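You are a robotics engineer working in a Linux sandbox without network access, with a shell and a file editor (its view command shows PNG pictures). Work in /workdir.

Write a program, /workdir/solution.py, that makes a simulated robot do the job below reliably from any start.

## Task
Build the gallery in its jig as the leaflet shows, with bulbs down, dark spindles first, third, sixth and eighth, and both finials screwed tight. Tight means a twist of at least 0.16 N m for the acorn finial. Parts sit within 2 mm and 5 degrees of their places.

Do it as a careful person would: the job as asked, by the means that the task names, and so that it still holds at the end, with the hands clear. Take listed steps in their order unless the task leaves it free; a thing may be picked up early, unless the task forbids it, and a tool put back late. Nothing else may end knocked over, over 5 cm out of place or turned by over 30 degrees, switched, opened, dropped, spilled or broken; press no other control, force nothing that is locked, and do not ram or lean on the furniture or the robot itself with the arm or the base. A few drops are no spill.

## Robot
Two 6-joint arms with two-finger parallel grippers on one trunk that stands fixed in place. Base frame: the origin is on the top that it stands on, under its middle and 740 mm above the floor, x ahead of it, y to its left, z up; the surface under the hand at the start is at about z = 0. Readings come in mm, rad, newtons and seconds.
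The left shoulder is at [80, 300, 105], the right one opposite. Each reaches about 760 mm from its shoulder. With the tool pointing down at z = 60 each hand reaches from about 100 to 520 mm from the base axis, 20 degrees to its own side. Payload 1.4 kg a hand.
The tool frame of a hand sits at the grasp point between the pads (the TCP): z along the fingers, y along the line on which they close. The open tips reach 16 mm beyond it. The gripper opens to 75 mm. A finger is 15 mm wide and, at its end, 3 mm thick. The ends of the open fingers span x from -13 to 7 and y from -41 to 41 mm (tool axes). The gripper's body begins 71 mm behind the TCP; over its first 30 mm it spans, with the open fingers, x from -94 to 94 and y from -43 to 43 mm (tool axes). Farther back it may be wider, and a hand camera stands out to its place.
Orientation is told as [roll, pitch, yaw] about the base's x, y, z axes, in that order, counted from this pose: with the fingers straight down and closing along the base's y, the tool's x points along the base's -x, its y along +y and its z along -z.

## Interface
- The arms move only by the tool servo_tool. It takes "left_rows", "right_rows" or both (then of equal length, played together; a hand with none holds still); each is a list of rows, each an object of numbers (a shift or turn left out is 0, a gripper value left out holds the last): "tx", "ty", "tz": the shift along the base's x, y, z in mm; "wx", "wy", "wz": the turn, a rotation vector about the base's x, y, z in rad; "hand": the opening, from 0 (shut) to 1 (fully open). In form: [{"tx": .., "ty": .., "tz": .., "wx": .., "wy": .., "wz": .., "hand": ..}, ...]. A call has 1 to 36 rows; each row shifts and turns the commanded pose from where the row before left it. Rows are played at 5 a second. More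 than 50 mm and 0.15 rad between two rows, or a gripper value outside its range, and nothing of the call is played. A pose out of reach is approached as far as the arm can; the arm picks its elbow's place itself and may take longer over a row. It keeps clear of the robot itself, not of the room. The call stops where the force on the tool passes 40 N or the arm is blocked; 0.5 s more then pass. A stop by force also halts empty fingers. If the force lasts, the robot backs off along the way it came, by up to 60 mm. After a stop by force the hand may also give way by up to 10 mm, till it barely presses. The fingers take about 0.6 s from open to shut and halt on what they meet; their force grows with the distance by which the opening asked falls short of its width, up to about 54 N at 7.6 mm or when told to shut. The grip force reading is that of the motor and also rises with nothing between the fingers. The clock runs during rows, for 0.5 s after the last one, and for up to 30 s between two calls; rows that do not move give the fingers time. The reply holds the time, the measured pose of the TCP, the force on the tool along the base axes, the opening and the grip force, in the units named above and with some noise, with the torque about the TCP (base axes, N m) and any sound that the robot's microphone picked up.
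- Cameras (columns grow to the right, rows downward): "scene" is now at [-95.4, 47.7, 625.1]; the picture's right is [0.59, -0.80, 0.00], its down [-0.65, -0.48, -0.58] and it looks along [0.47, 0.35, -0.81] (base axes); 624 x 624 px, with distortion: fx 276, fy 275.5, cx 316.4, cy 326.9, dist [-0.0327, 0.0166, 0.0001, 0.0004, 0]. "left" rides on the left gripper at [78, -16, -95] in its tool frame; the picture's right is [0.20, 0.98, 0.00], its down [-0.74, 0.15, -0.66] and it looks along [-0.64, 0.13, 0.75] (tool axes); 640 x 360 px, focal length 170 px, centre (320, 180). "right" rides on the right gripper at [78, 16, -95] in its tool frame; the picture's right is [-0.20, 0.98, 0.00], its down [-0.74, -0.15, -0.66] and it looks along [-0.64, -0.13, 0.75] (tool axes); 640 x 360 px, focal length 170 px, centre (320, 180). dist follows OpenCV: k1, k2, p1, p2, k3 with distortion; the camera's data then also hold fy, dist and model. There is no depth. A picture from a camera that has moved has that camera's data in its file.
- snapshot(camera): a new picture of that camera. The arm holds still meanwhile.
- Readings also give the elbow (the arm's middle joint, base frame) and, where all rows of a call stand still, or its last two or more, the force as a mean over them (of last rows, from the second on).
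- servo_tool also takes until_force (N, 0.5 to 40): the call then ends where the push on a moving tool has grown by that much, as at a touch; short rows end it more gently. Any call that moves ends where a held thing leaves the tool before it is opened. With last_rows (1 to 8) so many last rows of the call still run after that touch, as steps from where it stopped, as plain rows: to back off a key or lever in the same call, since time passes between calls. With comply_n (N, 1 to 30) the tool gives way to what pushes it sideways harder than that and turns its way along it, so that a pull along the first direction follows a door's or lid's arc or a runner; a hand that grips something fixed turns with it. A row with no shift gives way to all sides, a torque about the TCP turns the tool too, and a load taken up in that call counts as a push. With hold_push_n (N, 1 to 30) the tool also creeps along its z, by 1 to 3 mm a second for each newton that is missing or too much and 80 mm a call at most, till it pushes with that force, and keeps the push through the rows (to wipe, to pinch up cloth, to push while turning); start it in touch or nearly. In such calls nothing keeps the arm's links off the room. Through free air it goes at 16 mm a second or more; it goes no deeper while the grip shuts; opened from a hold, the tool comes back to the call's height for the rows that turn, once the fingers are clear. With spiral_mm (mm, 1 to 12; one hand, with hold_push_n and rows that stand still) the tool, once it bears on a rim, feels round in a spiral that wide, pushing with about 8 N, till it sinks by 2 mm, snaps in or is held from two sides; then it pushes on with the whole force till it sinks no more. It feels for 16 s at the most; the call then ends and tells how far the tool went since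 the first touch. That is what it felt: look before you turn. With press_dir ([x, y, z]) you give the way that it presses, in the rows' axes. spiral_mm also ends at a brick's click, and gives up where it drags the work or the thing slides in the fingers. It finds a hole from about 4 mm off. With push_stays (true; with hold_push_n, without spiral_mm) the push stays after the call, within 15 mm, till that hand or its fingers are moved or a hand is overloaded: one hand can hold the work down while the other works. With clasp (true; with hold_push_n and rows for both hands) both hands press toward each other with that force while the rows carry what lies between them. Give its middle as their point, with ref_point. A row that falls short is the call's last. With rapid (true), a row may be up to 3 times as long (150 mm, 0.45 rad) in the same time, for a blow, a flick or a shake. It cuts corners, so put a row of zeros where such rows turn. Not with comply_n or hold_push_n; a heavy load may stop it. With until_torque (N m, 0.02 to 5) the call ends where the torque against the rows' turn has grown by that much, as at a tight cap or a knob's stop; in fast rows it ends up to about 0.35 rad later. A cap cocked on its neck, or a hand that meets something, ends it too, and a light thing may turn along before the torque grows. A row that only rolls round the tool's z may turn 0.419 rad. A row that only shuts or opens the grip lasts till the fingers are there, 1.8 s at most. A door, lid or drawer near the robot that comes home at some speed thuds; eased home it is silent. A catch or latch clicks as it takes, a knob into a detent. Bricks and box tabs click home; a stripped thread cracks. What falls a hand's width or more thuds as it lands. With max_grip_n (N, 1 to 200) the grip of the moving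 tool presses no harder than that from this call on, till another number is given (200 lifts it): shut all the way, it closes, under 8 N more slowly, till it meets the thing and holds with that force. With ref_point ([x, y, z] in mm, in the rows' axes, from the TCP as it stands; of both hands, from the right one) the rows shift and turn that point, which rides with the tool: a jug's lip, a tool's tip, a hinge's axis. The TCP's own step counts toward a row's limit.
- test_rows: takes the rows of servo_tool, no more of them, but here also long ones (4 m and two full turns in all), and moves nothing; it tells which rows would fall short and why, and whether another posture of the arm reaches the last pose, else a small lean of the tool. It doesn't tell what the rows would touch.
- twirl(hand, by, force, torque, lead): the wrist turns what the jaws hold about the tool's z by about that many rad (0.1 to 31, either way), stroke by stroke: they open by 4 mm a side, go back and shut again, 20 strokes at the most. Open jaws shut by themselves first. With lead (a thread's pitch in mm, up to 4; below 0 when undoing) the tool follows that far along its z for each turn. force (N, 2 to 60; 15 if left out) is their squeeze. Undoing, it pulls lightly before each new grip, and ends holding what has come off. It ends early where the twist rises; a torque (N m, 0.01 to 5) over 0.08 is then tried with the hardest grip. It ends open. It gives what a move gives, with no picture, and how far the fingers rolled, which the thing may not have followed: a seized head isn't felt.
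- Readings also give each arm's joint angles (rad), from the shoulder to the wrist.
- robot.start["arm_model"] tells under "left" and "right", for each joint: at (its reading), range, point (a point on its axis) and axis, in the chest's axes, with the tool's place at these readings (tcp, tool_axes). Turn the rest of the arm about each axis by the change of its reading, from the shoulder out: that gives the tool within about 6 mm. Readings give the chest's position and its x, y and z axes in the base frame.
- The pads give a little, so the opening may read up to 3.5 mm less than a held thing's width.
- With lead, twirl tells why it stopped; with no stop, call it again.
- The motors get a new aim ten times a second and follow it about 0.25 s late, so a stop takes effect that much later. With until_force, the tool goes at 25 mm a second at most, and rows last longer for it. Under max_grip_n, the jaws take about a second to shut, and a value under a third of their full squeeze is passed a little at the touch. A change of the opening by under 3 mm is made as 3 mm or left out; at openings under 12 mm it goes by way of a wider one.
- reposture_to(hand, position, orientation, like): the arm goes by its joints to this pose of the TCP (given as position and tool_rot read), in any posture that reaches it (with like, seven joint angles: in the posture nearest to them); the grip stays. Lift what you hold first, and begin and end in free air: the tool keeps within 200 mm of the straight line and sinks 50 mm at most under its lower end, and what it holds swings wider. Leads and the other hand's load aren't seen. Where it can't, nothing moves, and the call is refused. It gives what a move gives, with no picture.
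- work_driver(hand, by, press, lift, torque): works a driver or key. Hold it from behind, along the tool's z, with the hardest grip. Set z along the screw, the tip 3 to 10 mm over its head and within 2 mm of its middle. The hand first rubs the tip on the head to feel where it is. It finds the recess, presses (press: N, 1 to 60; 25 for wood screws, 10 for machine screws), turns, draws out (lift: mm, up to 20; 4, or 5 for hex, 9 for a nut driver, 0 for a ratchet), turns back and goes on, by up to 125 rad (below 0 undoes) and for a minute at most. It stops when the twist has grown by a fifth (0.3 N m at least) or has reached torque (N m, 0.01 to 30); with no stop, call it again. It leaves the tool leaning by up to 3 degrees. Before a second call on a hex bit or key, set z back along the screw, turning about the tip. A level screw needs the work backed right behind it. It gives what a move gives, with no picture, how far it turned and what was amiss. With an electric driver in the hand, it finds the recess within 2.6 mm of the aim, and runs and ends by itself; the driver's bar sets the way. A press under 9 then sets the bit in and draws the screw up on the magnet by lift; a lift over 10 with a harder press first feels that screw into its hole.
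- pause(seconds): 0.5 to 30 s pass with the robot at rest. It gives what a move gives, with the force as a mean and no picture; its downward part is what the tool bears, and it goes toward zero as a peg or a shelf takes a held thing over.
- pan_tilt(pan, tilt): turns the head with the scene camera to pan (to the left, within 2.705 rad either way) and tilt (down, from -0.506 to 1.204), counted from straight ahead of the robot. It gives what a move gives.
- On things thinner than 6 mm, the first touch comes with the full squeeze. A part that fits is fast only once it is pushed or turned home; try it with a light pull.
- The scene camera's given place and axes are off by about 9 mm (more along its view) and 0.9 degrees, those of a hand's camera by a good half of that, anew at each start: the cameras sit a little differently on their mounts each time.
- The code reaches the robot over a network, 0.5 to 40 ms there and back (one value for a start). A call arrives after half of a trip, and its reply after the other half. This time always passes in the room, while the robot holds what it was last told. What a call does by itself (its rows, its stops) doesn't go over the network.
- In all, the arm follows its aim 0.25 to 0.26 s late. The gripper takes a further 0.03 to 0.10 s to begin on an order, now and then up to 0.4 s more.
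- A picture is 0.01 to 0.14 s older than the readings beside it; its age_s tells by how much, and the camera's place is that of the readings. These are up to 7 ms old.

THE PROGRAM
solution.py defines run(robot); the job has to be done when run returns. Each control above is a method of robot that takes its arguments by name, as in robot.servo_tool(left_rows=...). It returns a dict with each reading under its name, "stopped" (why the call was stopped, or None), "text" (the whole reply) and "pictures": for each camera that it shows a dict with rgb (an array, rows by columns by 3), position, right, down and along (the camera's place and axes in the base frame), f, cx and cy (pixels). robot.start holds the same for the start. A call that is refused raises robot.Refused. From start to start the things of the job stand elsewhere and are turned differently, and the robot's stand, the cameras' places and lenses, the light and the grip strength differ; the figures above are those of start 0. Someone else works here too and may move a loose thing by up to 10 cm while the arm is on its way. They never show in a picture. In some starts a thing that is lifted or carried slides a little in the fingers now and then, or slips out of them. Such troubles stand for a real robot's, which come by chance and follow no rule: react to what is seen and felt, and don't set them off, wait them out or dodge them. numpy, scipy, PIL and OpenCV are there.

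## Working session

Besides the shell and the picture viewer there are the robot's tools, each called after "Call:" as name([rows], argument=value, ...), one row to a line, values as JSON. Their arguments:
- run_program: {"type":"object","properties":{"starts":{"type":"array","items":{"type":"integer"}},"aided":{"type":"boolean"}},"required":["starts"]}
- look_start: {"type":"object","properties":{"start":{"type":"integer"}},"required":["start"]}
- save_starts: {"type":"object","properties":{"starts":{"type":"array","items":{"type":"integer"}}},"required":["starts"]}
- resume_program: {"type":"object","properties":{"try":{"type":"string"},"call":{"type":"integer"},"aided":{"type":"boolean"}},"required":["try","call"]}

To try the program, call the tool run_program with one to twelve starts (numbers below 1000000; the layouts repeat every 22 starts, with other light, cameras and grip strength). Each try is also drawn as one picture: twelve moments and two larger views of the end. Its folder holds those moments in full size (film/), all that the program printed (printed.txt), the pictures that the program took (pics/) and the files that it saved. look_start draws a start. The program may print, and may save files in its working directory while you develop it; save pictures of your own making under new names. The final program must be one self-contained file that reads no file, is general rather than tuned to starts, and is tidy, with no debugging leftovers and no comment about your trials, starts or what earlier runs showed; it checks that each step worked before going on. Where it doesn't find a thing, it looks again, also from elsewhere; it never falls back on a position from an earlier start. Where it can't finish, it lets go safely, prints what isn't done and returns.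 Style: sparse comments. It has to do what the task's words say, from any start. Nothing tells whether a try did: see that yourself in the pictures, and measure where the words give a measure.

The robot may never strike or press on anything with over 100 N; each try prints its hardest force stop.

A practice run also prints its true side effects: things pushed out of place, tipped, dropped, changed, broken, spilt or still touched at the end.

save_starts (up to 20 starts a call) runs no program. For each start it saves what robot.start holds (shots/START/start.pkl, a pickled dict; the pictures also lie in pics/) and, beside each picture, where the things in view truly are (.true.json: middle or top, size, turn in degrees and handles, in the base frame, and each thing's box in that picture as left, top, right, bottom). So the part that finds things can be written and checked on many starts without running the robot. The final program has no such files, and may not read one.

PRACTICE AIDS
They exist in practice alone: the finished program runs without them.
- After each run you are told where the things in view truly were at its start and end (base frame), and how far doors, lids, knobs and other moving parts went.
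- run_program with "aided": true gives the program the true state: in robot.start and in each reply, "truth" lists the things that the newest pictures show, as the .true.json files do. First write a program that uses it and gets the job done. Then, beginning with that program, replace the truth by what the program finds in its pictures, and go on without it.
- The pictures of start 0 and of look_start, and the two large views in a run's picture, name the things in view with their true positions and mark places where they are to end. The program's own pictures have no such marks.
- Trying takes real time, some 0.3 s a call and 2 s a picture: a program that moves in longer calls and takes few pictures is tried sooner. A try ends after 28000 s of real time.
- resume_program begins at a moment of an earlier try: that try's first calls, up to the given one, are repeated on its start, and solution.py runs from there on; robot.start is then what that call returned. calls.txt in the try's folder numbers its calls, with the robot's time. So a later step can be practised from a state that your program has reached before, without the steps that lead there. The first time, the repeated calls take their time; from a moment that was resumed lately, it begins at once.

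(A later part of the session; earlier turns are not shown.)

```bash
cd /workdir && ls && wc -l src/* dev/* && cat src/a_geometry.py src/b_kinematics.py
```

```text
dev
pics
runs
shots
solution.py
src
start0
   224 src/a_geometry.py
   105 src/b_kinematics.py
   162 src/c_vision.py
   204 src/d_world.py
    99 src/e_arm.py
   147 src/f_planner.py
   146 src/h_hands.py
    44 dev/ba0.py
    19 dev/base0.py
     5 dev/build.py
    14 dev/dbg1.py
    25 dev/devlib.py
    31 dev/err0.py
    37 dev/err1.py
    21 dev/exp1.py
    17 dev/exp2.py
    23 dev/exp3.py
    19 dev/exp4.py
    27 dev/exp5.py
    27 dev/exp6.py
    23 dev/exp7.py
    14 dev/exp8.py
    20 dev/exp9.py
    64 dev/exp_base.py
    66 dev/fing0.py
    53 dev/geo0.py
    80 dev/kin0.py
    43 dev/mock.py
    19 dev/mont.py
    23 dev/off1.py
   132 dev/vis0.py
    13 dev/zoom.py
  1946 total
"""Builds the spindle gallery in its jig. Lengths are in mm, angles in rad."""
from functools import lru_cache
from itertools import product

import cv2
import numpy as np

EYE = np.eye(3)
X, Y, Z = EYE


# ---------------------------------------------------------------- poses

def norm(v):
    return np.linalg.norm(v, axis=-1)


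def unit(v):
    v = np.asarray(v, float)
    return v / np.maximum(norm(v), 1e-9)[..., None]


def turn(w):
    return cv2.Rodrigues(np.array(w, float))[0]


def pose(p=(0, 0, 0), R=EYE):
    T = np.eye(4)
    T[:3, :3], T[:3, 3] = R, p
    return T


def spin(w):
    return pose(R=turn(w))


def flat(x, y, z, yaw=0.0):
    return pose((x, y, z), turn(Z * yaw))


def inv(T):
    return pose(-T[:3, 3] @ T[:3, :3], T[:3, :3].T)


def carry(T, points):
    return np.asarray(points, float) @ T[:3, :3].T + T[:3, 3]


def shifted(T, by):
    return pose(T[:3, 3] + by, T[:3, :3])


def nudged(T, twist):
    return pose(T[:3, 3] + twist[:3], turn(twist[3:]) @ T[:3, :3])


def about(point, w):
    R = turn(w)
    return pose(point - R @ point, R)


def gap(A, B):
    """The twist that nudges A to B."""
    return np.r_[B[:3, 3] - A[:3, 3], cv2.Rodrigues(B[:3, :3] @ A[:3, :3].T)[0].ravel()]


def lever(r):
    """Moves a twist to a point that lies r away."""
    M = np.eye(6)
    M[:3, 3:] = [[0, r[2], -r[1]], [-r[2], 0, r[0]], [r[1], -r[0], 0]]
    return M


def both(R):
    return np.kron(np.eye(2), R)


def swing(a, b):
    """The shortest turn from direction a to direction b."""
    c = np.cross(a, b)
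    return turn(unit(c) * np.arctan2(norm(c), np.dot(a, b)))


def lean(T):
    return np.arccos(np.clip(T[2, 2], -1, 1))


def heading(v):
    return np.arctan2(v[1], v[0])


# ---------------------------------------------------------------- shapes

class Shape:
    """Boxes and turned profiles, with the edges that a camera sees of them."""
    RIM, HOLE, CREASE = 0, 1, 2

    def __init__(self, boxes=(), blocks=(), lathes=(), holes=(), lines=(), drums=(), step=6.0):
        self.boxes = [np.array(b, float) for b in (*boxes, *blocks)]
        self.lathes = [(x * X + y * Y, np.array(profile, float)) for x, y, profile in lathes]
        self.step, marks, bands = step, [], []
        for box, i, a, b in product(self.boxes[:len(boxes)], range(3), (0, 1), (0, 1)):
            j, k = (i + 1) % 3, (i + 2) % 3
            ends = box.copy()
            ends[:, j], ends[:, k] = box[a, j], box[b, k]
            marks += self.line(*ends, EYE[j] * (2 * a - 1), EYE[k] * (2 * b - 1))
        for line in lines:
            marks += self.line(*np.array(line, float))
        for x, y, z, r, up in holes:
            marks += self.ring(np.array([x, y, z]), r, (0, up), (0, up), self.HOLE)
        for centre, profile in self.lathes:
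            steps = np.diff(profile, axis=0)
            normals = unit(steps[:, ::-1] * [1, -1])
            for i, n in enumerate(normals):
                if i and np.linalg.det(normals[i - 1:i + 1]) > 0.7:
                    marks += self.ring(centre + Z * profile[i, 1], profile[i, 0], normals[i - 1], n, self.RIM)
                count = int(np.ceil(norm(steps[i]) / 3)) if n[0] > 0.2 else 0
                bands += [[*centre[:2], *(profile[i] + steps[i] * (k + 0.5) / count), *n] for k in range(count)]
        self.marks, self.bands = np.array(marks).reshape(-1, 13), np.array(bands).reshape(-1, 6)
        self.solids = np.array([[*b.mean(0), *(b[1] - b[0]) / 2, 0] for b in self.boxes]
                               + [[x, y, (lo + hi) / 2, r, r, (hi - lo) / 2, 1] for x, y, r, lo, hi in drums])
        rounds = [(x, y, z, r) for x, y, r, lo, hi in drums for z in np.linspace(lo, hi, int((hi - lo) / 10) + 2)]
        self.cloud = np.array([m[:3] for m in marks if self.boxes] + [
            (x + r * np.cos(a), y + r * np.sin(a), z) for x, y, z, r in rounds for a in np.arange(6) * np.pi / 3])
        self.middle = (self.cloud.min(0) + self.cloud.max(0)) / 2
        self.radius = norm(self.cloud - self.middle).max()

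    def line(self, p, q, a, b):
        length = norm(q - p)
        count = int(max(1, min(length, 9 * np.sqrt(length)) / self.step))
        return [[*(p + (q - p) * (k + 0.5) / count), *unit(q - p), *a, *b, self.RIM] for k in range(count)]

    def ring(self, centre, r, a, b, kind):
        count = int(np.clip(r * 2.2, 10, 24))
        sense = a[1] if kind == self.HOLE else 1
        spokes = [turn(Z * (k + 0.5) * 2 * np.pi / count)[:, 0] for k in range(count)]
        return [[*(centre + r * e), *np.cross(Z, e) * sense, *(a[0] * e + a[1] * Z), *(b[0] * e + b[1] * Z), kind]
                for e in spokes]

    def edges(self, eye):
        """Edge points that face the eye, the normals of their sight planes, and their kinds."""
        points, tangent, a, b = np.split(self.marks[:, :12], 4, axis=1)
        kind, sight = self.marks[:, 12].astype(int), unit(eye - points)
        fa, fb, normal = (sight * a).sum(1), (sight * b).sum(1), unit(np.cross(tangent, sight))
        normal[(kind == self.RIM) & ((normal * (a + b)).sum(1) < 0)] *= -1
        facing = np.maximum(fa, fb) > np.where(kind == self.HOLE, 0.25, 0.08)
        kind[(kind == self.RIM) & (np.minimum(fa, fb) > 0)] = self.CREASE
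        out = [(points[facing], normal[facing], kind[facing])]
        x, y, r, z, nr, nz = self.bands.T
        c = (nr * r + nz * (z - eye[2])) / (nr * np.hypot(eye[0] - x, eye[1] - y) + 1e-9)
        ok = np.abs(c) < 0.95
        for side in (-1, 1):
            f = np.arctan2(eye[1] - y, eye[0] - x) + side * np.arccos(np.clip(c, -1, 1))
            out.append((np.c_[x + r * np.cos(f), y + r * np.sin(f), z][ok],
                        np.c_[nr * np.cos(f), nr * np.sin(f), nz][ok], np.full(ok.sum(), self.RIM)))
        return [np.concatenate(part) for part in zip(*out)]

    def hides(self, eye, points, grow=-0.25):
        far, ray = norm(points - eye) - 0.5, unit(points - eye)
        ray[np.abs(ray) < 1e-9] = 1e-9
        hidden = np.zeros(len(points), bool)
        for lo, hi in self.boxes:
            a, b = (lo - grow - eye) / ray, (hi + grow - eye) / ray
            enter, leave = np.minimum(a, b).max(1), np.maximum(a, b).min(1)
            hidden |= (enter < leave) & (enter < far) & (leave > 0)
        for centre, profile in self.lathes:
            e, level = eye - centre, ray[:, 0] ** 2 + ray[:, 1] ** 2
            mid = -(ray[:, :2] @ e[:2]) / level
            half = np.sqrt(np.maximum(((profile[:, 0].max() + grow) ** 2 - e[:2] @ e[:2]) / level + mid ** 2, 0))
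            a, b = (profile[0, 1] - grow - e[2]) / ray[:, 2], (profile[-1, 1] + grow - e[2]) / ray[:, 2]
            enter = np.maximum(np.maximum(mid - half, np.minimum(a, b)), 0)
            leave = np.minimum(np.minimum(mid + half, np.maximum(a, b)), far)
            i = np.nonzero(enter < leave)[0]
            if len(i):
                depth = enter[i, None] + (leave - enter)[i, None] * np.linspace(0.02, 0.98, 14)
                p = e + depth[..., None] * ray[i, None]
                wall = np.interp(p[..., 2], profile[1:-1, 1], profile[1:-1, 0]) + grow
                hidden[i] |= (norm(p[..., :2]) < wall).any(1)
        return hidden


JIG_TOP, BOARD_TOP, RACK_TOP = 26.0, 9.0, 21.0
FOOT_HIGH, TOP_HIGH, POST_HIGH, ROD_HIGH, TENON = 20.0, 16.0, 60.0, 106.0, 9.0
HOLES = (np.arange(8) - 3.5) * 28
RODS = (-127.0, 127.0)
RACK_HOLES = list(product((-100, -45, 10, 65), (0, 75)))


def slab(x, y, lo, hi):
    return (-x, -y, lo), (x, y, hi)


def jig_shape():
    top, inner, outer, tip, end, back = 34.5, 18.4, 31.3, 109.5, 145.5, 158.5
    blocks, lines = [], []
    for s, t in product((-1, 1), (-1, 1)):
        for a, b in (((tip, inner), (back, outer)), ((end, 0), (back, inner))):
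            blocks.append(np.sort([(s * a[0], t * a[1], JIG_TOP), (s * b[0], t * b[1], top)], axis=0))
        path = np.array([(end, 0), (end, inner), (tip, inner), (tip, outer), (back, outer), (back, 0)]) * [s, t]
        for a, b, n in zip(path, path[1:], (-s * X, -t * Y, -s * X, t * Y, s * X)):
            lines += [((*a, top), (*b, top), n, Z), ((*a, JIG_TOP), (*b, JIG_TOP), n, -Z)]
    return Shape(boxes=[slab(back, 100, 0, JIG_TOP)], blocks=blocks, lines=lines)


BOARD = slab(164.7, 144.7, 0, BOARD_TOP)
ROD = [(0, 20), (2.7, 20), (2.7, 105.5), (0, 105.5)]
SPINDLE = [(0, 0), (3.9, 0), (3.9, 9), (7.3, 9.01), (7.3, 13.8), (4.4, 17.8), (8.1, 23.6), (8.1, 31.6), (6.4, 42),
           (4.7, 49), (6.2, 54.5), (6.9, 58.7), (6.9, 68.9), (3.9, 68.91), (3.9, 77.3), (0, 77.3)]
POST = [(0, 0), (11.7, 0), (11.7, 12.4), (9.3, 15), (9.7, 30), (9.3, 45), (11.7, 47.6), (11.7, 59.8), (0, 59.8)]
FINIAL = [(0, 0), (11.7, 0), (13.7, 3), (13.7, 13.3), (12.4, 15), (11.2, 20), (9, 26), (3.5, 30.5), (0, 32)]
SHAPES = {
    'jig': jig_shape(),
    'board': Shape(boxes=[BOARD], step=9),
    'stand': Shape(boxes=[BOARD] + [((-124.6, y - 16, BOARD_TOP), (90, y + 16, RACK_TOP)) for y in (0, 75)], step=8),
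    'foot rail': Shape(boxes=[slab(144.9, 17.6, 0, 19.7)], lathes=[(x, 0, ROD) for x in RODS],
                       holes=[(x, 0, FOOT_HIGH, 4.1, 1) for x in HOLES], drums=[(x, 0, 3, 20, ROD_HIGH) for x in RODS]),
    'top rail': Shape(boxes=[slab(144.7, 14.4, 0, 15.7)], holes=[(x, 0, TOP_HIGH, 3, 1) for x in RODS]),
    'spindle': Shape(lathes=[(0, 0, SPINDLE)], drums=[(0, 0, 4.2, 0, 78), (0, 0, 7.3, 9, 69), (0, 0, 8.5, 22, 38)]),
    'post': Shape(lathes=[(0, 0, POST)], holes=[(0, 0, POST_HIGH, 3, 1), (0, 0, 0, 3, -1)], drums=[(0, 0, 12, 0, 60)]),
    'finial': Shape(lathes=[(0, 0, FINIAL)], holes=[(0, 0, 0, 3, -1)],
                    drums=[(0, 0, 14, 0, 15), (0, 0, 11.5, 15, 24), (0, 0, 7, 24, 32)]),
}


# ---------------------------------------------------------------- arm geometry

LOW = np.array([-2.583, -1.535, 0.035, -1.535, 0.035, -2.059])
HIGH = np.array([3.019, 2.059, 3.054, 1.535, 3.106, 2.059])
SHOULDER, UPPER, FORE, CRANK, WRIST = np.array([20.0, 0, 105]), 264.0, 245.0, 60.0, 74.0
TOOL = np.array([44.0, 0, 166.3])
MASSES = np.array([1.47, 0.98, 0.47, 0.4, 0.7])
DOWN = np.diag([-1.0, 1, -1])

# A finger's corners in the tool frame, y counted outward from its gripping face.
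FINGER_TIP = np.array([(3.6, -0.6, 16), (6.0, 2.5, 16), (-2.2, 0, 16), (-2.2, 3, 16), (-16.8, 0.2, 0.5), (-16.8, 5, 0.5),
                       (6.5, 7.5, -12.8), (6.5, 1, -12.8), (-28.4, 1, -12.8), (-28.4, 7.5, -12.8)])
FINGER_ROOT = np.vstack([FINGER_TIP[-4:], [(6.6, 23.5, -51), (6.5, 3.2, -51), (8, 25, -72), (8, 3, -72),
                                           (-69.7, 3.8, -60), (-69.7, 24, -60)]])
FINGER_FRONT = np.array([(6.04, 2.53, 15.87), (6.5, 7.48, -12.75), (6.65, 23.5, -51)])
FINGER_BACK = np.array([(-2.23, 0.03, 16), (-16.8, 0.22, 0.47), (-51, 2.5, -38.8)])
FINGER_INNER = np.array([(3.58, -0.58, 15.86), (6.46, 3.16, -51)])
PALM = np.array(list(product((-94, 8), (-48, 48), (-60, -125))), float)
FULL_OPEN = 75.0


def base_of(side):
    return np.array([60.0, 300 * side, 0])


def chain(q, side):
    """The tool's pose, and a point and a direction on each joint's axis."""
    R = turn(Z * -side * q[0])
    points, axes = [base_of(side)], [Z * -side]
    for link, angle in zip((SHOULDER, UPPER * Z, FORE * Z - CRANK * X), q[1:4]):
        points.append(points[-1] + R @ link)
        axes.append(R[:, 1])
        R = R @ turn(Y * angle)
    points += [points[-1] + WRIST * R[:, 2]] * 2
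    axes.append(-side * R[:, 0])
    R = R @ turn(X * -side * (q[4] - np.pi / 2))
    axes.append(-side * R[:, 2])
    R = R @ turn(Z * -side * q[5])
    return pose(points[-1] + R @ TOOL, R), np.array(points), np.array(axes)


def joints(T, side):
    """Joint angles for a tool pose; a pose too far away gets a straight elbow beyond its limit."""
    w = T[:3, 3] - T[:3, :3] @ TOOL - base_of(side)
    M = turn(Z * -heading(w)) @ T[:3, :3]
    pitch, yaw = np.arctan2(M[0, 2], M[2, 2]), np.arcsin(np.clip(-M[1, 2], -1, 1))
    pitch = (pitch + 1) % (2 * np.pi) - 1
    N = turn(X * -yaw) @ turn(Y * -pitch) @ M
    x = np.hypot(w[0], w[1]) - SHOULDER[0] - WRIST * np.sin(pitch)
    z = w[2] - SHOULDER[2] - WRIST * np.cos(pitch)
    fore = np.hypot(FORE, CRANK)
    c = (x * x + z * z - UPPER ** 2 - fore ** 2) / (2 * UPPER * fore)
    bend = np.arccos(np.clip(c, -1, 1))
    q1 = np.arctan2(x, z) - np.arctan2(fore * np.sin(bend), UPPER + fore * np.cos(bend))
    q2 = bend + np.arctan2(CRANK, FORE) if c < 0.98 else -1.0
    return np.array([-side * heading(w), q1, q2, pitch - q1 - q2, np.pi / 2 - side * yaw, -side * heading(N[:, 0])])


def leeway(q):
    return min((q - LOW).min(), (HIGH - q).min())


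def gravity(T, points, axes):
    """The torque of the arm's own weight on each joint, in N m."""
    centres = np.vstack([(points[1:4] + points[2:5]) / 2, points[4] + 20 * T[:3, 2], carry(T, (-40, 0, -85))])
    out = np.zeros(6)
    for j in range(1, 6):
        arm = MASSES[j - 1:] @ (centres[j - 1:] - points[j])
        out[j] = 9.81e-3 * (axes[j, 1] * arm[0] - axes[j, 0] * arm[1])
    return out


def lens_mount(side):
    axes = np.array([(0.2033 * side, 0.9791, 0), (-0.7385, 0.1532 * side, -0.6566), (-0.6428, 0.1336 * side, 0.7543)])
    u, _, v = np.linalg.svd(axes.T)
    return pose((77.88, -16.12 * side, -94.85), u @ v)


def on_finger(points, sign, width):
    return (points + Y * width / 2) * [1, sign, 1]


@lru_cache(None)
def hand_balls(side, width):
    """Balls (x, y, z, radius) in the tool frame that cover the fingers and the body."""
    finger = []
    for z in (14.5, 11, 7, 3, -2, -7, -13, -20, -28, -37, -47, -58):
        thick = np.interp(-z, (-16, 12.8, 51), (3, 7.5, 23.5))
        back = np.interp(-z, (-16, -0.5, 60), (-5, -18, -70)) + thick / 2
        front = 7 - thick / 2
        finger += [(x, thick / 2, z, thick * 0.55) for x in np.linspace(back, front, int((front - back) / thick * 1.3) + 2)]
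    finger = np.array(finger)
    fingers = np.vstack([np.c_[on_finger(finger[:, :3], sign, width), finger[:, 3]] for sign in (-1, 1)])
    body = [(x, y, z, 17) for x in np.linspace(-80, -5, 5) for y in (-32, -11, 11, 32) for z in (-76, -98)]
    body += [(78, -16 * side, -97, 23), (50, -10 * side, -108, 18), (25, -5 * side, -112, 18)]
    body += [(-44, 0, z, 38) for z in (-125, -150, -175)]
    return fingers, np.array(body, float)


def arm_balls(points, axes, side):
    links = [points[k] + (points[k + 1] - points[k]) * f for k in (2, 3) for f in (0, 0.25, 0.5, 0.75)]
    motor = [points[4] + side * axes[4] * d for d in (35, 65)]
    return np.array(links + motor), np.array([45] * 8 + [36] * 2)
```

```bash
cd /workdir && cat src/c_vision.py src/d_world.py
```

```text
# ---------------------------------------------------------------- pictures

class View:
    """A picture with the pose of its camera."""

    def __init__(self, picture):
        self.rgb, self.f = picture['rgb'], picture['f']
        self.centre = np.array([picture['cx'], picture['cy']]) - 0.35
        if 'dist' in picture:
            ideal = np.array([[self.f, 0, picture['cx']], [0, self.f, picture['cy']], [0, 0, 1]])
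            real = ideal.copy()
            real[1, 1] = picture['fy']
            self.rgb = cv2.undistort(self.rgb, real, np.array(picture['dist']), None, ideal)
        u, _, v = np.linalg.svd(np.array([picture['right'], picture['down'], picture['along']]).T)
        self.T = pose(picture['position'], u @ v)
        soft = cv2.GaussianBlur(self.rgb.astype(np.float32), (0, 0), 0.6) + 40
        self.tones = cv2.transform(soft, np.array([[0.33, 0.33, 0.33], [1.2, -1.2, 0], [0.45, 0.45, -0.9]], np.float32))
        self.mask = np.zeros(self.rgb.shape[:2], np.uint8)
        self.maps = {}

    @property
    def eye(self):
        return self.T[:3, 3]

    def project(self, points):
        v = (points - self.eye) @ self.T[:3, :3]
        return self.centre + self.f * v[..., :2] / np.maximum(v[..., 2:], 1), v[..., 2]

    def onto(self, pixels, z):
        """Where the sight lines of these pixels meet the level z."""
        rays = np.c_[(pixels - self.centre) / self.f, np.ones(len(pixels))] @ self.T[:3, :3].T
        return self.eye + rays * ((z - self.eye[2]) / np.minimum(rays[:, 2], -1e-6))[:, None]

    def shows(self, pixels, depth):
        high, wide = self.mask.shape
        x, y = pixels[..., 0], pixels[..., 1]
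        ok = (depth > 20) & (x > 3) & (x < wide - 4) & (y > 3) & (y < high - 4)
        i = np.where(ok[..., None], pixels + 0.5, 0).astype(int)
        return ok & (self.mask[i[..., 1], i[..., 0]] == 0)

    def cover(self, hulls, margin):
        self.mask[:] = 0
        for hull in hulls:
            cv2.fillConvexPoly(self.mask, cv2.convexHull(self.project(hull)[0].round().astype(np.int32)), 1)
        self.mask = cv2.dilate(self.mask, np.ones((2 * margin + 1,) * 2, np.uint8))

    def sample(self, image, pixels):
        pixels = pixels.astype(np.float32)
        return cv2.remap(image, pixels[..., 0], pixels[..., 1], cv2.INTER_LINEAR, borderMode=cv2.BORDER_REPLICATE)

    def flow(self, points, about):
        """How the points move in the picture under a twist about a point."""
        R = self.T[:3, :3]
        v = (points - self.eye) @ R
        J = self.f * (R.T[:2] - (v[:, :2] / v[:, 2:])[..., None] * R.T[2]) / v[:, 2, None, None]
        return np.concatenate([J, np.cross((points - about)[:, None], J)], 2)

    def seek(self, edges, reach):
        """How far along its normal each edge truly lies, and how strong it is there."""
        count = int(reach.max() * 2) + 4
        k, normal = np.arange(-count, count + 1) * 0.5, edges.normal[:, None]
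        across = edges.pixels[:, None] + k[:, None] * normal
        profile = sum(self.sample(self.tones, across + a * normal[..., ::-1] * [1, -1]) for a in (-0.8, 0, 0.8)) / 3
        slope, k = profile[:, 2:] - profile[:, :-2], k[2:-2]
        e = norm(slope) / profile[..., 0].mean(1)[:, None]
        e[(edges.kind[:, None] == Shape.HOLE) & (slope[..., 0] < 0)] = 0
        before, at, after, reach = e[:, :-2], e[:, 1:-1], e[:, 2:], reach[:, None]
        peak = (at >= before) & (at > after) & (np.abs(k) <= reach + 0.25)
        merit = peak * at / (at + 0.1) * np.exp(-0.5 * (k / reach) ** 2)
        i = np.arange(len(e)), merit.argmax(1)
        offset = k[i[1]] + 0.25 * (before[i] - after[i]) / np.minimum(before[i] - 2 * at[i] + after[i], -1e-6)
        return np.where(peak[i], offset, 9), at[i] * peak[i]

    def edge_map(self, blur):
        """Blurred edge strength, for eight directions."""
        if blur not in self.maps:
            gx, gy = (cv2.Sobel(self.tones, cv2.CV_32F, i, 1 - i, scale=0.125) for i in (1, 0))
            xx, xy, yy = (gx * gx).sum(2), (gx * gy).sum(2), (gy * gy).sum(2)
            total = xx + yy + 1e-9
            strength = np.sqrt(total) / self.tones[..., 0]
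            strength = strength / (strength + 0.08) * (self.mask == 0)
            layers = []
            for a in np.arange(8) * np.pi / 8:
                share = (float(np.cos(a)) ** 2 * xx + float(np.sin(2 * a)) * xy + float(np.sin(a)) ** 2 * yy) / total
                layers.append(cv2.GaussianBlur(strength * np.square(np.square(share)), (0, 0), blur))
            self.maps[blur] = np.clip(np.array(layers) * (255 * blur ** 0.7), 0, 255).astype(np.uint8)
        return self.maps[blur]

    def support(self, pixels, normal, blur):
        high, wide = self.mask.shape
        way = np.round(np.arctan2(normal[..., 1], normal[..., 0]) / np.pi * 8).astype(int) % 8
        x, y = np.clip(pixels[..., 0] + 0.5, 0, wide - 1), np.clip(pixels[..., 1] + 0.5, 0, high - 1)
        return self.edge_map(blur)[way, y.astype(int), x.astype(int)] / 255

    def hunt(self, edges, flow, cov, rng):
        """Random search, coarse to fine, for the twist that lays the edges on the picture."""
        root = np.linalg.cholesky(cov + 1e-12 * np.eye(6))
        i = rng.permutation(len(flow))[:300]
        flow = flow[i] @ root
        spread = np.sqrt((flow ** 2).sum((1, 2)).mean())
        tries = rng.normal(size=(3000, 6))
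        for k, blur in enumerate([b for b in (5, 3) if b < spread * 0.7] + [2, 2, 1, 1, 1]):
            pixels = edges.pixels[i] + (tries @ flow.reshape(-1, 6).T).reshape(len(tries), -1, 2)
            merit = self.support(pixels, edges.normal[i], blur).mean(1) - 0.002 * (tries ** 2).sum(1)
            best = tries[np.argsort(-merit)[:30]]
            tries = np.vstack([best, np.repeat(best, 25, 0) + rng.normal(size=(750, 6)) * 0.3 * 0.65 ** k])
        return root @ best[0]


class Edges:
    """Edge points as a view shows them, without those that something hides."""

    def __init__(self, view, points, normal, kind, ok):
        self.points, self.kind = points[ok], kind[ok]
        self.pixels = view.project(self.points)[0]
        self.normal = unit((normal[ok] @ view.T[:3, :3])[:, :2])

    def __len__(self):
        return len(self.points)

    @classmethod
    def of(cls, view, shape, T, blockers):
        points, normal, kind = shape.edges(carry(inv(T), view.eye))
        points = carry(T, points)
        ok = view.shows(*view.project(points))
        rays = unit(points - view.eye)
        for other, place in [(shape, T), *blockers]:
            to = carry(place, other.middle) - view.eye
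            i = np.nonzero(ok & (to @ to - (rays @ to) ** 2 < other.radius ** 2))[0]
            if len(i):
                back = inv(place)
                ok[i] = ~other.hides(carry(back, view.eye), carry(back, points[i]), -0.25 if place is T else 0.3)
        return cls(view, points, normal @ T[:3, :3].T, kind, ok)

    @classmethod
    def of_fingers(cls, view, T, width):
        lines = []
        for sign in (-1, 1):
            inside = width / 2 - sign * carry(inv(T), view.eye)[1]
            for path, seen in ((FINGER_FRONT, True), (FINGER_BACK, inside > 5), (FINGER_INNER, inside < -3)):
                path = carry(T, on_finger(path, sign, width))
                lines += [(a + (b - a) * f, b - a) for a, b in zip(path, path[1:]) if seen for f in np.linspace(0.1, 0.9, 8)]
        points, tangent = np.array(lines).transpose(1, 0, 2)
        return cls(view, points, np.cross(tangent, points - view.eye), np.zeros(len(points)), np.ones(len(points), bool))


def evidence(edges, rows, offset, strength, miss, tolerance):
    """Information matrix and vector of a twist, less what a bias common to all edges could explain."""
    weight = (strength > 0.03) * strength / (strength + 0.1) / (1 + (miss / tolerance) ** 2) ** 2
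    weight *= np.where(edges.kind == Shape.CREASE, 0.4, 1)
    weight /= 0.4 ** 2 * (1 + weight.sum() / 80)
    A = np.c_[rows, edges.normal, edges.kind == Shape.RIM, edges.kind == Shape.HOLE]
    H, g = A.T @ (weight[:, None] * A), A.T @ (weight * offset)
    bias = np.linalg.inv(H[6:, 6:] + np.diag(np.array([0.12, 0.12, 0.25, 0.3]) ** -2))
    return H[:6, :6] - H[:6, 6:] @ bias @ H[6:, :6], g[:6] - H[:6, 6:] @ bias @ g[6:]


def agreement(edges, strength, miss):
    weight = np.where(edges.kind == Shape.CREASE, 0.3, 1)
    return weight @ ((strength > 0.03) & (np.abs(miss) < 0.9)) / weight.sum()


# ---------------------------------------------------------------- what is known of arms and things

SEEN = 0.6


def spread(mm, rad):
    return np.diag(np.r_[np.ones(3) * mm, np.ones(3) * rad] ** 2)


class Thing:
    """A part. T is its pose in the base frame, or in the tool frame of the arm that holds it."""

    def __init__(self, kind, T):
        self.kind, self.shape, self.T = kind, SHAPES[kind], T
        self.arm, self.index, self.match, self.built = None, None, None, False

    def correct(self, d):
        self.T = nudged(self.T, d)

    @property
    def place(self):
        return self.T if self.arm is None else self.arm.tool @ self.T


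class Body:
    """How an arm truly stands for its readings: base, zeros, sag, play, slack and camera mount."""
    BASE, ZERO, SAG, PLAY, SLACK, MOUNT = (slice(k, k + 6) for k in range(0, 36, 6))
    SLACK_SIZE = 0.002

    def __init__(self, side):
        self.side, self.mount, self.q, self.sense = side, lens_mount(side), np.zeros(6), np.zeros(6)
        self.index, self.errors = None, np.zeros(36)
        self.errors[self.SAG] = [0, 0.0007, 0.0014, 0.003, 0.015, 0.01]

    def prior(self):
        free = float(self.side < 0)
        return np.diag(np.r_[8 * free + 0.01, 8 * free + 0.01, 4, 0.012, 0.02, 1e-5, 0.03 * free + 1e-5, [0.025] * 5,
                             1e-5, 0.0005, 0.0008, 0.003, 0.012, 0.015, 0.002, [0.0007] * 5, [self.SLACK_SIZE] * 6,
                             3.5, 3.5, 3.5, 0.007, 0.007, 0.007] ** 2)

    def correct(self, d):
        self.errors += d

    def stand(self):
        """The true pose of the frame in which the arm is read."""
        origin = base_of(self.side)
        return nudged(pose(origin), self.errors[self.BASE]) @ pose(-origin)

    def offsets(self, load):
        e = self.errors
        return e[self.ZERO] + e[self.SAG] * load + e[self.PLAY] * self.sense + e[self.SLACK]

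    def true(self, q):
        """The tool's true pose at these readings, and its twist by the errors."""
        load = gravity(*chain(q + self.errors[self.ZERO], self.side))
        T, points, axes = chain(q + self.offsets(load), self.side)
        J = np.vstack([np.cross(axes, T[:3, 3] - points).T, axes.T])
        by_base = lever(T[:3, 3] - base_of(self.side))
        return self.stand() @ T, np.hstack([by_base, J, J * load, J * self.sense, J, np.zeros((6, 6))])

    @property
    def tool(self):
        return self.true(self.q)[0]

    def camera(self):
        T, J = self.true(self.q)
        C = T @ nudged(self.mount, self.errors[self.MOUNT])
        J = lever(C[:3, 3] - T[:3, 3]) @ J
        J[:, self.MOUNT] = both(T[:3, :3])
        return C, J

    def aim(self, T):
        """The readings at which the tool truly stands at T."""
        q = joints(inv(self.stand()) @ T, self.side)
        return q - self.offsets(gravity(*chain(q, self.side)))


class World:
    """A Kalman filter over the arms' errors and the things' poses, fed with the edges in the hands' pictures."""

    def __init__(self):
        self.cov, self.owners, self.things = np.zeros((0, 0)), [], []
        self.rng = np.random.default_rng(0)

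    def enlist(self, owner, cov):
        n = len(self.cov)
        owner.index = slice(n, n + len(cov))
        self.cov = np.pad(self.cov, (0, len(cov)))
        self.cov[owner.index, owner.index] = cov
        self.owners.append(owner)

    def add(self, kind, T, cov):
        thing = Thing(kind, T)
        self.enlist(thing, cov)
        self.things.append(thing)
        return thing

    def put(self, thing, T, cov, arm=None, on=None):
        """Gives a thing a new pose, uncertain by cov and by as much as the thing that it sits on."""
        thing.T, thing.arm, i = T, arm, thing.index
        J = np.zeros((6, len(self.cov)))
        if on is not None:
            J[:, on.index] = lever(T[:3, 3] - on.T[:3, 3])
        rows = J @ self.cov
        self.cov[i], self.cov[:, i] = rows, rows.T
        self.cov[i, i] = rows @ J.T + cov
        if thing not in self.things:
            self.things.append(thing)

    def loosen(self, thing, cov):
        self.cov[thing.index, thing.index] += cov

    def fade(self, arm, keep):
        """An arm's slack is drawn anew as it moves."""
        i = arm.index.start + np.arange(36)[Body.SLACK]
        arm.errors[Body.SLACK] *= keep
        self.cov[i] *= keep
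        self.cov[:, i] *= keep
        self.cov[i, i] += (1 - keep ** 2) * Body.SLACK_SIZE ** 2

    def correct(self, d):
        for owner in self.owners:
            owner.correct(d[owner.index])

    def sighting(self, view, arm, thing):
        """A thing's edges (for None the fingers'), their flow, and its twist before the camera by the errors."""
        view.T, by_camera = arm.camera()
        tool, by_tool = arm.true(arm.q)
        J = np.zeros((6, len(self.cov)))
        if thing is None:
            T, edges = tool, Edges.of_fingers(view, tool, arm.width)
            J[:, arm.index] = by_tool
        else:
            T = thing.place
            edges = Edges.of(view, thing.shape, T, [(t.shape, t.place) for t in self.things if t is not thing])
            J[:, thing.index] = np.eye(6) if thing.arm is None else both(tool[:3, :3])
            if thing.arm is not None:
                J[:, arm.index] = lever(T[:3, 3] - tool[:3, 3]) @ by_tool
        J[:, arm.index] -= lever(T[:3, 3] - view.eye) @ by_camera
        return edges, view.flow(edges.points, T[:3, 3]), J

    def solve(self, cov, facts, done):
        """The correction still due after the one done, and the new covariance."""
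        info = sum(J.T @ H @ J for J, H, g in facts)
        cov = np.linalg.solve(np.eye(len(cov)) + cov @ info, cov)
        cov = (cov + cov.T) / 2
        return cov @ (sum(J.T @ g for J, H, g in facts) + info @ done) - done, cov

    def polish(self, view, arm, targets, cov, done, reaches):
        """Iterated update from the nearest edges. Returns the correction, the covariance and each target's match."""
        after, matches = cov, {}
        for most in reaches:
            seen = []
            for target in targets:
                edges, flow, J = self.sighting(view, arm, target)
                if len(edges) >= 10:
                    rows = (edges.normal[..., None] * flow).sum(1)
                    reach = np.clip(1.3 + 2 * np.sqrt(((rows @ (J @ after @ J.T)) * rows).sum(1)), 1.5, most)
                    seen.append((target, edges, J, rows, *view.seek(edges, reach), reach))
            if not seen:
                break
            step = np.zeros(len(cov))
            for k in range(4):
                facts = [(J, *evidence(edges, rows, offset, strength, offset - rows @ (J @ step), reach * (0.5 + 0.5 ** k)))
                         for _, edges, J, rows, offset, strength, reach in seen]
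                step, after = self.solve(cov, facts, done)
            self.correct(step)
            done = done + step
            matches = {target: agreement(edges, strength, offset - rows @ (J @ step))
                       for target, edges, J, rows, offset, strength, _ in seen}
        return done, after, matches

    def absorb(self, view, arm, fingers=False):
        """Takes in a picture. Each thing's match tells how well it was seen, or is None."""
        doubt = np.sqrt(np.diag(self.cov)[arm.index][Body.MOUNT][:3].max())
        view.T = arm.camera()[0]
        view.cover([carry(arm.tool, hull) for hull in arm.hulls()], 2 + int(doubt * 1.5))
        targets = [t for t in self.things if t.arm in (None, arm)] + [None] * fingers
        sizes = {t: len(self.sighting(view, arm, t)[0]) for t in targets}
        targets = sorted((t for t in targets if sizes[t] >= 10), key=lambda t: (t is not None, -sizes[t]))
        done, cov, matches, good = np.zeros(len(self.cov)), self.cov, {}, []
        for target in targets:
            edges, flow, J = self.sighting(view, arm, target)
            if len(edges) < 10:
                continue
            C, start = J @ cov @ J.T, np.zeros(len(cov))
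            if ((flow @ C) * flow).sum((1, 2)).mean() > 1.5 ** 2:
                start = cov @ J.T @ np.linalg.solve(C + 1e-12 * np.eye(6), view.hunt(edges, flow, C, self.rng))
                self.correct(start)
            step, after, match = self.polish(view, arm, [target], cov, start, (3, 2))
            matches[target] = match.get(target, 0)
            if matches[target] > (0.72 if start.any() else SEEN):
                good.append(target)
                done, cov = done + step, after
            else:
                self.correct(-step)
        done, self.cov, final = self.polish(view, arm, good, self.cov, done, (1.6, 1.6))
        matches.update(final)
        view.T = arm.camera()[0]
        for thing in self.things:
            thing.match = matches.get(thing)
        return matches
```

```bash
cd /workdir && cat src/e_arm.py src/f_planner.py
```

```text
# ---------------------------------------------------------------- moving an arm

ALLOWANCE = np.array([3, 3, 3, 0.015, 0.015, 0.02])


class Trouble(Exception):
    """A step did not work."""


class Arm(Body):
    """One arm. Poses given to it are true ones; it sends the readings that lead there."""

    def __init__(self, robot, world, name):
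        super().__init__(1 if name == 'left' else -1)
        self.robot, self.world, self.name, self.held = robot, world, name, None
        world.enlist(self, self.prior())
        self.read(robot.start)
        self.sent, self.opening, self.allowance = self.reading, self.width, np.zeros(6)

    def read(self, reply):
        roll, pitch, yaw = reply[self.name + '_tool_rot']
        self.reading = pose(reply[self.name + '_position'], turn(Z * yaw) @ turn(Y * pitch) @ turn(X * roll) @ DOWN)
        self.q, self.width = joints(self.reading, self.side), reply[self.name + '_grip_width']
        self.force = np.array(reply.get(self.name + '_mean force', reply[self.name + '_ft_force']))
        self.torque, self.reply = np.array(reply[self.name + '_wrist_torque']), reply

    def hulls(self):
        return [on_finger(part, sign, self.width) for part in (FINGER_TIP, FINGER_ROOT) for sign in (-1, 1)] + [PALM]

    def play(self, poses, width=None, **options):
        """Plays poses of the readings' frame as rows. Returns whether all of them were played."""
        for first in range(0, len(poses), 36):
            rows, moved, q = [], 0.0, joints(self.sent, self.side)
            for T in poses[first:first + 36]:
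                rows.append(dict(zip(('tx', 'ty', 'tz', 'wx', 'wy', 'wz'), gap(self.sent, T).tolist())))
                if width is not None:
                    self.opening = min(width, FULL_OPEN)
                    rows[-1]['hand'] = float(self.opening / FULL_OPEN)
                step = joints(T, self.side) - q
                self.sense = np.clip(self.sense + step / 0.004, -1, 1)
                self.sent, q, moved = T, q + step, moved + np.abs(step).max()
            reply = self.robot.servo_tool(**{self.name + '_rows': rows}, **options)
            self.read(reply)
            self.world.fade(self, 0.99 * np.exp(-moved / 0.5))
            if reply['stopped'] or 'out of reach' in reply['text']:
                self.sent = self.reading
                return False
        return True

    def glide(self, goal, step):
        """Poses on the straight way from the last one sent to goal."""
        twist = gap(self.sent, goal)
        count = int(max(norm(twist[:3]) / step, norm(twist[3:]) / min(0.14, step / 150))) + 1
        return [nudged(self.sent, twist * (k + 1) / count) for k in range(count)]

    def go(self, T, step=15, rest=0, **options):
        poses = self.glide(chain(self.aim(T), self.side)[0], step)
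        return self.play(poses + poses[-1:] * rest, **options)

    def nudge(self, twist, step=10, rest=0, **options):
        poses = self.glide(nudged(self.sent, np.r_[twist, np.zeros(6 - len(twist))]), step)
        return self.play(poses + poses[-1:] * rest, **options)

    def follow(self, postures, pace=1.0, **options):
        """Moves through these postures, easing in and out."""
        ends = [joints(self.sent, self.side), *postures]
        path = np.vstack([np.linspace(a, b, 12, endpoint=False) for a, b in zip(ends, postures)] + [ends[-1]])
        probe = [chain(q, self.side)[0] for q in path]
        steps = np.array([gap(a, b) for a, b in zip(probe, probe[1:])])
        rows = np.r_[0, np.cumsum(np.maximum(norm(steps[:, :3]) / 44, norm(steps[:, 3:]) / 0.135) / pace + 1e-9)]
        k = np.arange(int(rows[-1]) + 3)
        done = np.cumsum(np.minimum(np.minimum(k + 1, len(k) - k) / 3, 1))
        return self.play([chain([np.interp(s, rows, angles) for angles in path.T], self.side)[0]
                          for s in done * rows[-1] / done[-1]], **options)

    def eased(self, T, pivot):
        """T, leaning outward about the pivot as far as the wrist needs at that height."""
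        axis = unit(np.cross(pivot - base_of(self.side), Z))
        for _ in range(5):
            T = about(pivot, axis * max(0, self.aim(T)[3] - HIGH[3] + 0.035)) @ T
        return T

    def steer(self, T, **options):
        """Goes to T with the allowance for the joints' friction, and learns that anew."""
        ok = self.go(nudged(T, self.allowance), **options)
        miss = gap(self.tool, T)
        self.allowance = np.clip(self.allowance + 0.6 * miss, -ALLOWANCE, ALLOWANCE)
        return miss if ok else None

    def grip(self, width, force=200):
        self.play([self.sent] * (3 if width else 7), width, max_grip_n=force)

    def look(self, fingers=False):
        view = View(self.robot.snapshot(camera=self.name)['pictures'][self.name])
        self.q = joints(view.T @ inv(self.mount), self.side)
        self.world.absorb(view, self, fingers)
        return view


# ---------------------------------------------------------------- planning

MAST = [(0, 0, 350, 22, 22, 350, 1), (0, 0, 15, 50, 50, 15, 1)]
PEDESTALS = [(60, y, 70, 52, 52, 70, 1) for y in (-300, 300)] + [(60, y, 2, 38, 103, 3, 0) for y in (-300, 300)]


class Room:
    """The solids that a hand has to keep clear of."""

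    def __init__(self, placed):
        rows = [(np.eye(4), solid) for solid in MAST + PEDESTALS]
        rows += [(T, solid) for shape, T in placed for solid in shape.solids]
        self.centre = np.array([carry(T, solid[:3]) for T, solid in rows])
        self.axes = np.array([T[:3, :3] for T, _ in rows])
        self.half = np.array([solid[3:6] for _, solid in rows], float)
        self.round = np.array([solid[6] > 0 for _, solid in rows])

    def distances(self, points, among=slice(None)):
        v = np.abs((points - self.centre[among, None]) @ self.axes[among])
        drums = self.round[among]
        v[drums, :, 0], v[drums, :, 1] = np.hypot(v[drums, :, 0], v[drums, :, 1]), -1e3
        v -= self.half[among, None]
        return norm(np.maximum(v, 0)) + np.minimum(v.max(2), 0)

    def clearance(self, points, radii=0.0, most=30):
        middle = (points.min(0) + points.max(0)) / 2
        near = self.distances(middle[None])[:, 0] < (norm(points - middle) + radii).max() + most
        least = min((points[:, 2] - radii).min(), most)
        return min(least, (self.distances(points, near) - radii).min()) if near.any() else least

    def hand_clearance(self, T, side, width, most=30):
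        return min(self.clearance(carry(T, balls[:, :3]), balls[:, 3], most) for balls in hand_balls(side, round(width)))


def raised(q, side, by):
    """A posture with the hand higher up: leaning outward and drawn inward as far as wrist and elbow need."""
    T = shifted(chain(q, side)[0], Z * by)
    out = unit((T[:3, 3] - base_of(side)) * [1, 1, 0])
    for _ in range(40):
        up = joints(T, side)
        if up[3] > HIGH[3] - 0.04:
            T = about(T[:3, 3], np.cross(out, Z) * 0.02) @ T
        elif up[2] < min(q[2], 0.6):
            T = shifted(T, out * -3)
        else:
            break
    return np.clip(up, LOW + 0.02, HIGH - 0.02)


def route(arm, room, goal, widths, load):
    """Legs of postures (up, across, down) with room to spare for hand, forearm and load, or None."""
    start, side, stand = joints(arm.sent, arm.side), arm.side, arm.stand()

    def measure(q):
        T, points, axes = chain(q + arm.offsets(gravity(*chain(q, side))), side)
        T = stand @ T
        spare = [room.hand_clearance(T, side, width, 50) for width in widths]
        spare += [room.clearance(*arm_balls(points, axes, side), 50)]
        return min(spare + [room.clearance(carry(T, points), 0, 50) for points in load])

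    def passes(a, b, wanted):
        probe = [chain(q, side)[0] for q in np.linspace(a, b, 5)]
        sweep = 4 * max(norm(g[:3]) + 90 * norm(g[3:]) for g in map(gap, probe, probe[1:])) + 1e-6
        share = 0.0
        while share < 1:
            spare = measure(a + (b - a) * share) - wanted
            if spare < 0:
                return False
            share += (spare + 4) / sweep
        return True

    def ladder(q):
        rungs = [(q, measure(q))]
        for lift in (25, 30, 35, 40, 50, 60):
            up = raised(rungs[-1][0], side, lift)
            if not passes(rungs[-1][0], up, min(rungs[0][1] - 2.5, 5)):
                break
            rungs.append((up, measure(up)))
        return rungs

    ups, downs = ladder(start), ladder(goal)
    pairs = sorted(product(range(len(ups)), range(len(downs))), key=lambda ij: sum(ij) + max(ij))
    for wanted, (i, j) in product((22, 12), pairs):
        (a, spare_a), (b, spare_b) = ups[i], downs[j]
        near, far = sorted((a, b), key=lambda q: norm((chain(q, side)[0][:3, 3] - base_of(side))[:2]))
        drawn_in = np.r_[0.8 * far[0] + 0.2 * near[0], near[1:]]
        for way in ([a, b], [a, drawn_in, b]):
            if min(spare_a, spare_b) > wanted + 2 and all(passes(p, q, wanted) for p, q in zip(way, way[1:])):
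                return [[q for q, _ in ups[1:i + 1]], *([q] for q in way[1:]), [q for q, _ in downs[:j]][::-1]]
    return None


class Grip:
    """A way to hold a thing: the tool's pose in its frame, tilted in the fingers' plane, and the width there."""

    def __init__(self, height, width, tilt, pad, floor=-99.0, cost=0.0):
        R = turn(Y * -tilt) @ DOWN
        T = pose(Z * height - R @ (Z * pad), R)
        self.T = shifted(T, Z * max(0, floor - carry(T, FINGER_TIP)[:, 2].min()))
        self.width, self.tilt, self.cost = width, tilt, cost + 1.5 * abs(tilt - 0.1) ** 1.5


TILTS = np.radians(np.arange(-110, 111, 10))
STEEP = np.radians(np.arange(-30, 51, 10))
GRIPS = {
    'foot rail': [Grip(9, 36, t, 10, 3) for t in STEEP],
    'top rail': [Grip(8, 30, t, 10, 3) for t in STEEP],
    'spindle': [Grip(62, 14, t, 10) for t in STEEP],
    'post': [Grip(53, 24, t, 9) for t in TILTS],
    'finial': [Grip(8, 28, t, 10, 2.5) for t in STEEP],
}
TURNS = {kind: [flat(0, 0, 0, a) for a in np.arange(0, 6.28, np.pi if 'rail' in kind else np.pi / 12)] for kind in GRIPS}


def approach(H):
    """The steepest way up that keeps a thing between the fingers."""
    return unit(Z - H[:3, 1] * H[2, 1])


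def stance_for(arm, room, poses, width, rises, sight=None):
    """The best of these tool poses, each to be kept along a way up. Returns cost and number, or None."""
    back, side, ranked = inv(arm.stand()), arm.side, []
    offsets = arm.offsets(np.array([0, 8, 5, 1, 0, 0]))
    for k, H in enumerate(poses):
        q = joints(back @ H, side) - offsets
        if leeway(q) > 0.04:
            up = joints(back @ shifted(H, approach(H) * rises[-1]), side) - offsets
            excess = max(0, up[3] - HIGH[3] + 0.15)
            up[3] -= excess
            spare = min(leeway(q), leeway(up))
            if spare > 0.04 and excess < 0.3:
                strain = 0.2 * abs(q[5]) + 0.5 * abs(q[4] - np.pi / 2) + 0.1 / (q[2] - 0.3)
                ranked.append((strain + 0.08 / spare + 5 * excess, k))
    best = None
    for cost, k in sorted(ranked):
        if best is not None and cost + 0.5 > best[0]:
            break
        H = poses[k]
        clear = min(room.hand_clearance(shifted(H, approach(H) * rise), side, width) for rise in rises)
        if sight is not None:
            line = np.linspace(sight, carry(H, arm.mount[:3, 3]), 12)[2:]
            cost += 0.15 * max(0, 12 - room.clearance(line))
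        if clear > 0.8 and (best is None or cost + 4 / clear < best[0]):
            best = cost + 4 / clear, k
    return best
```

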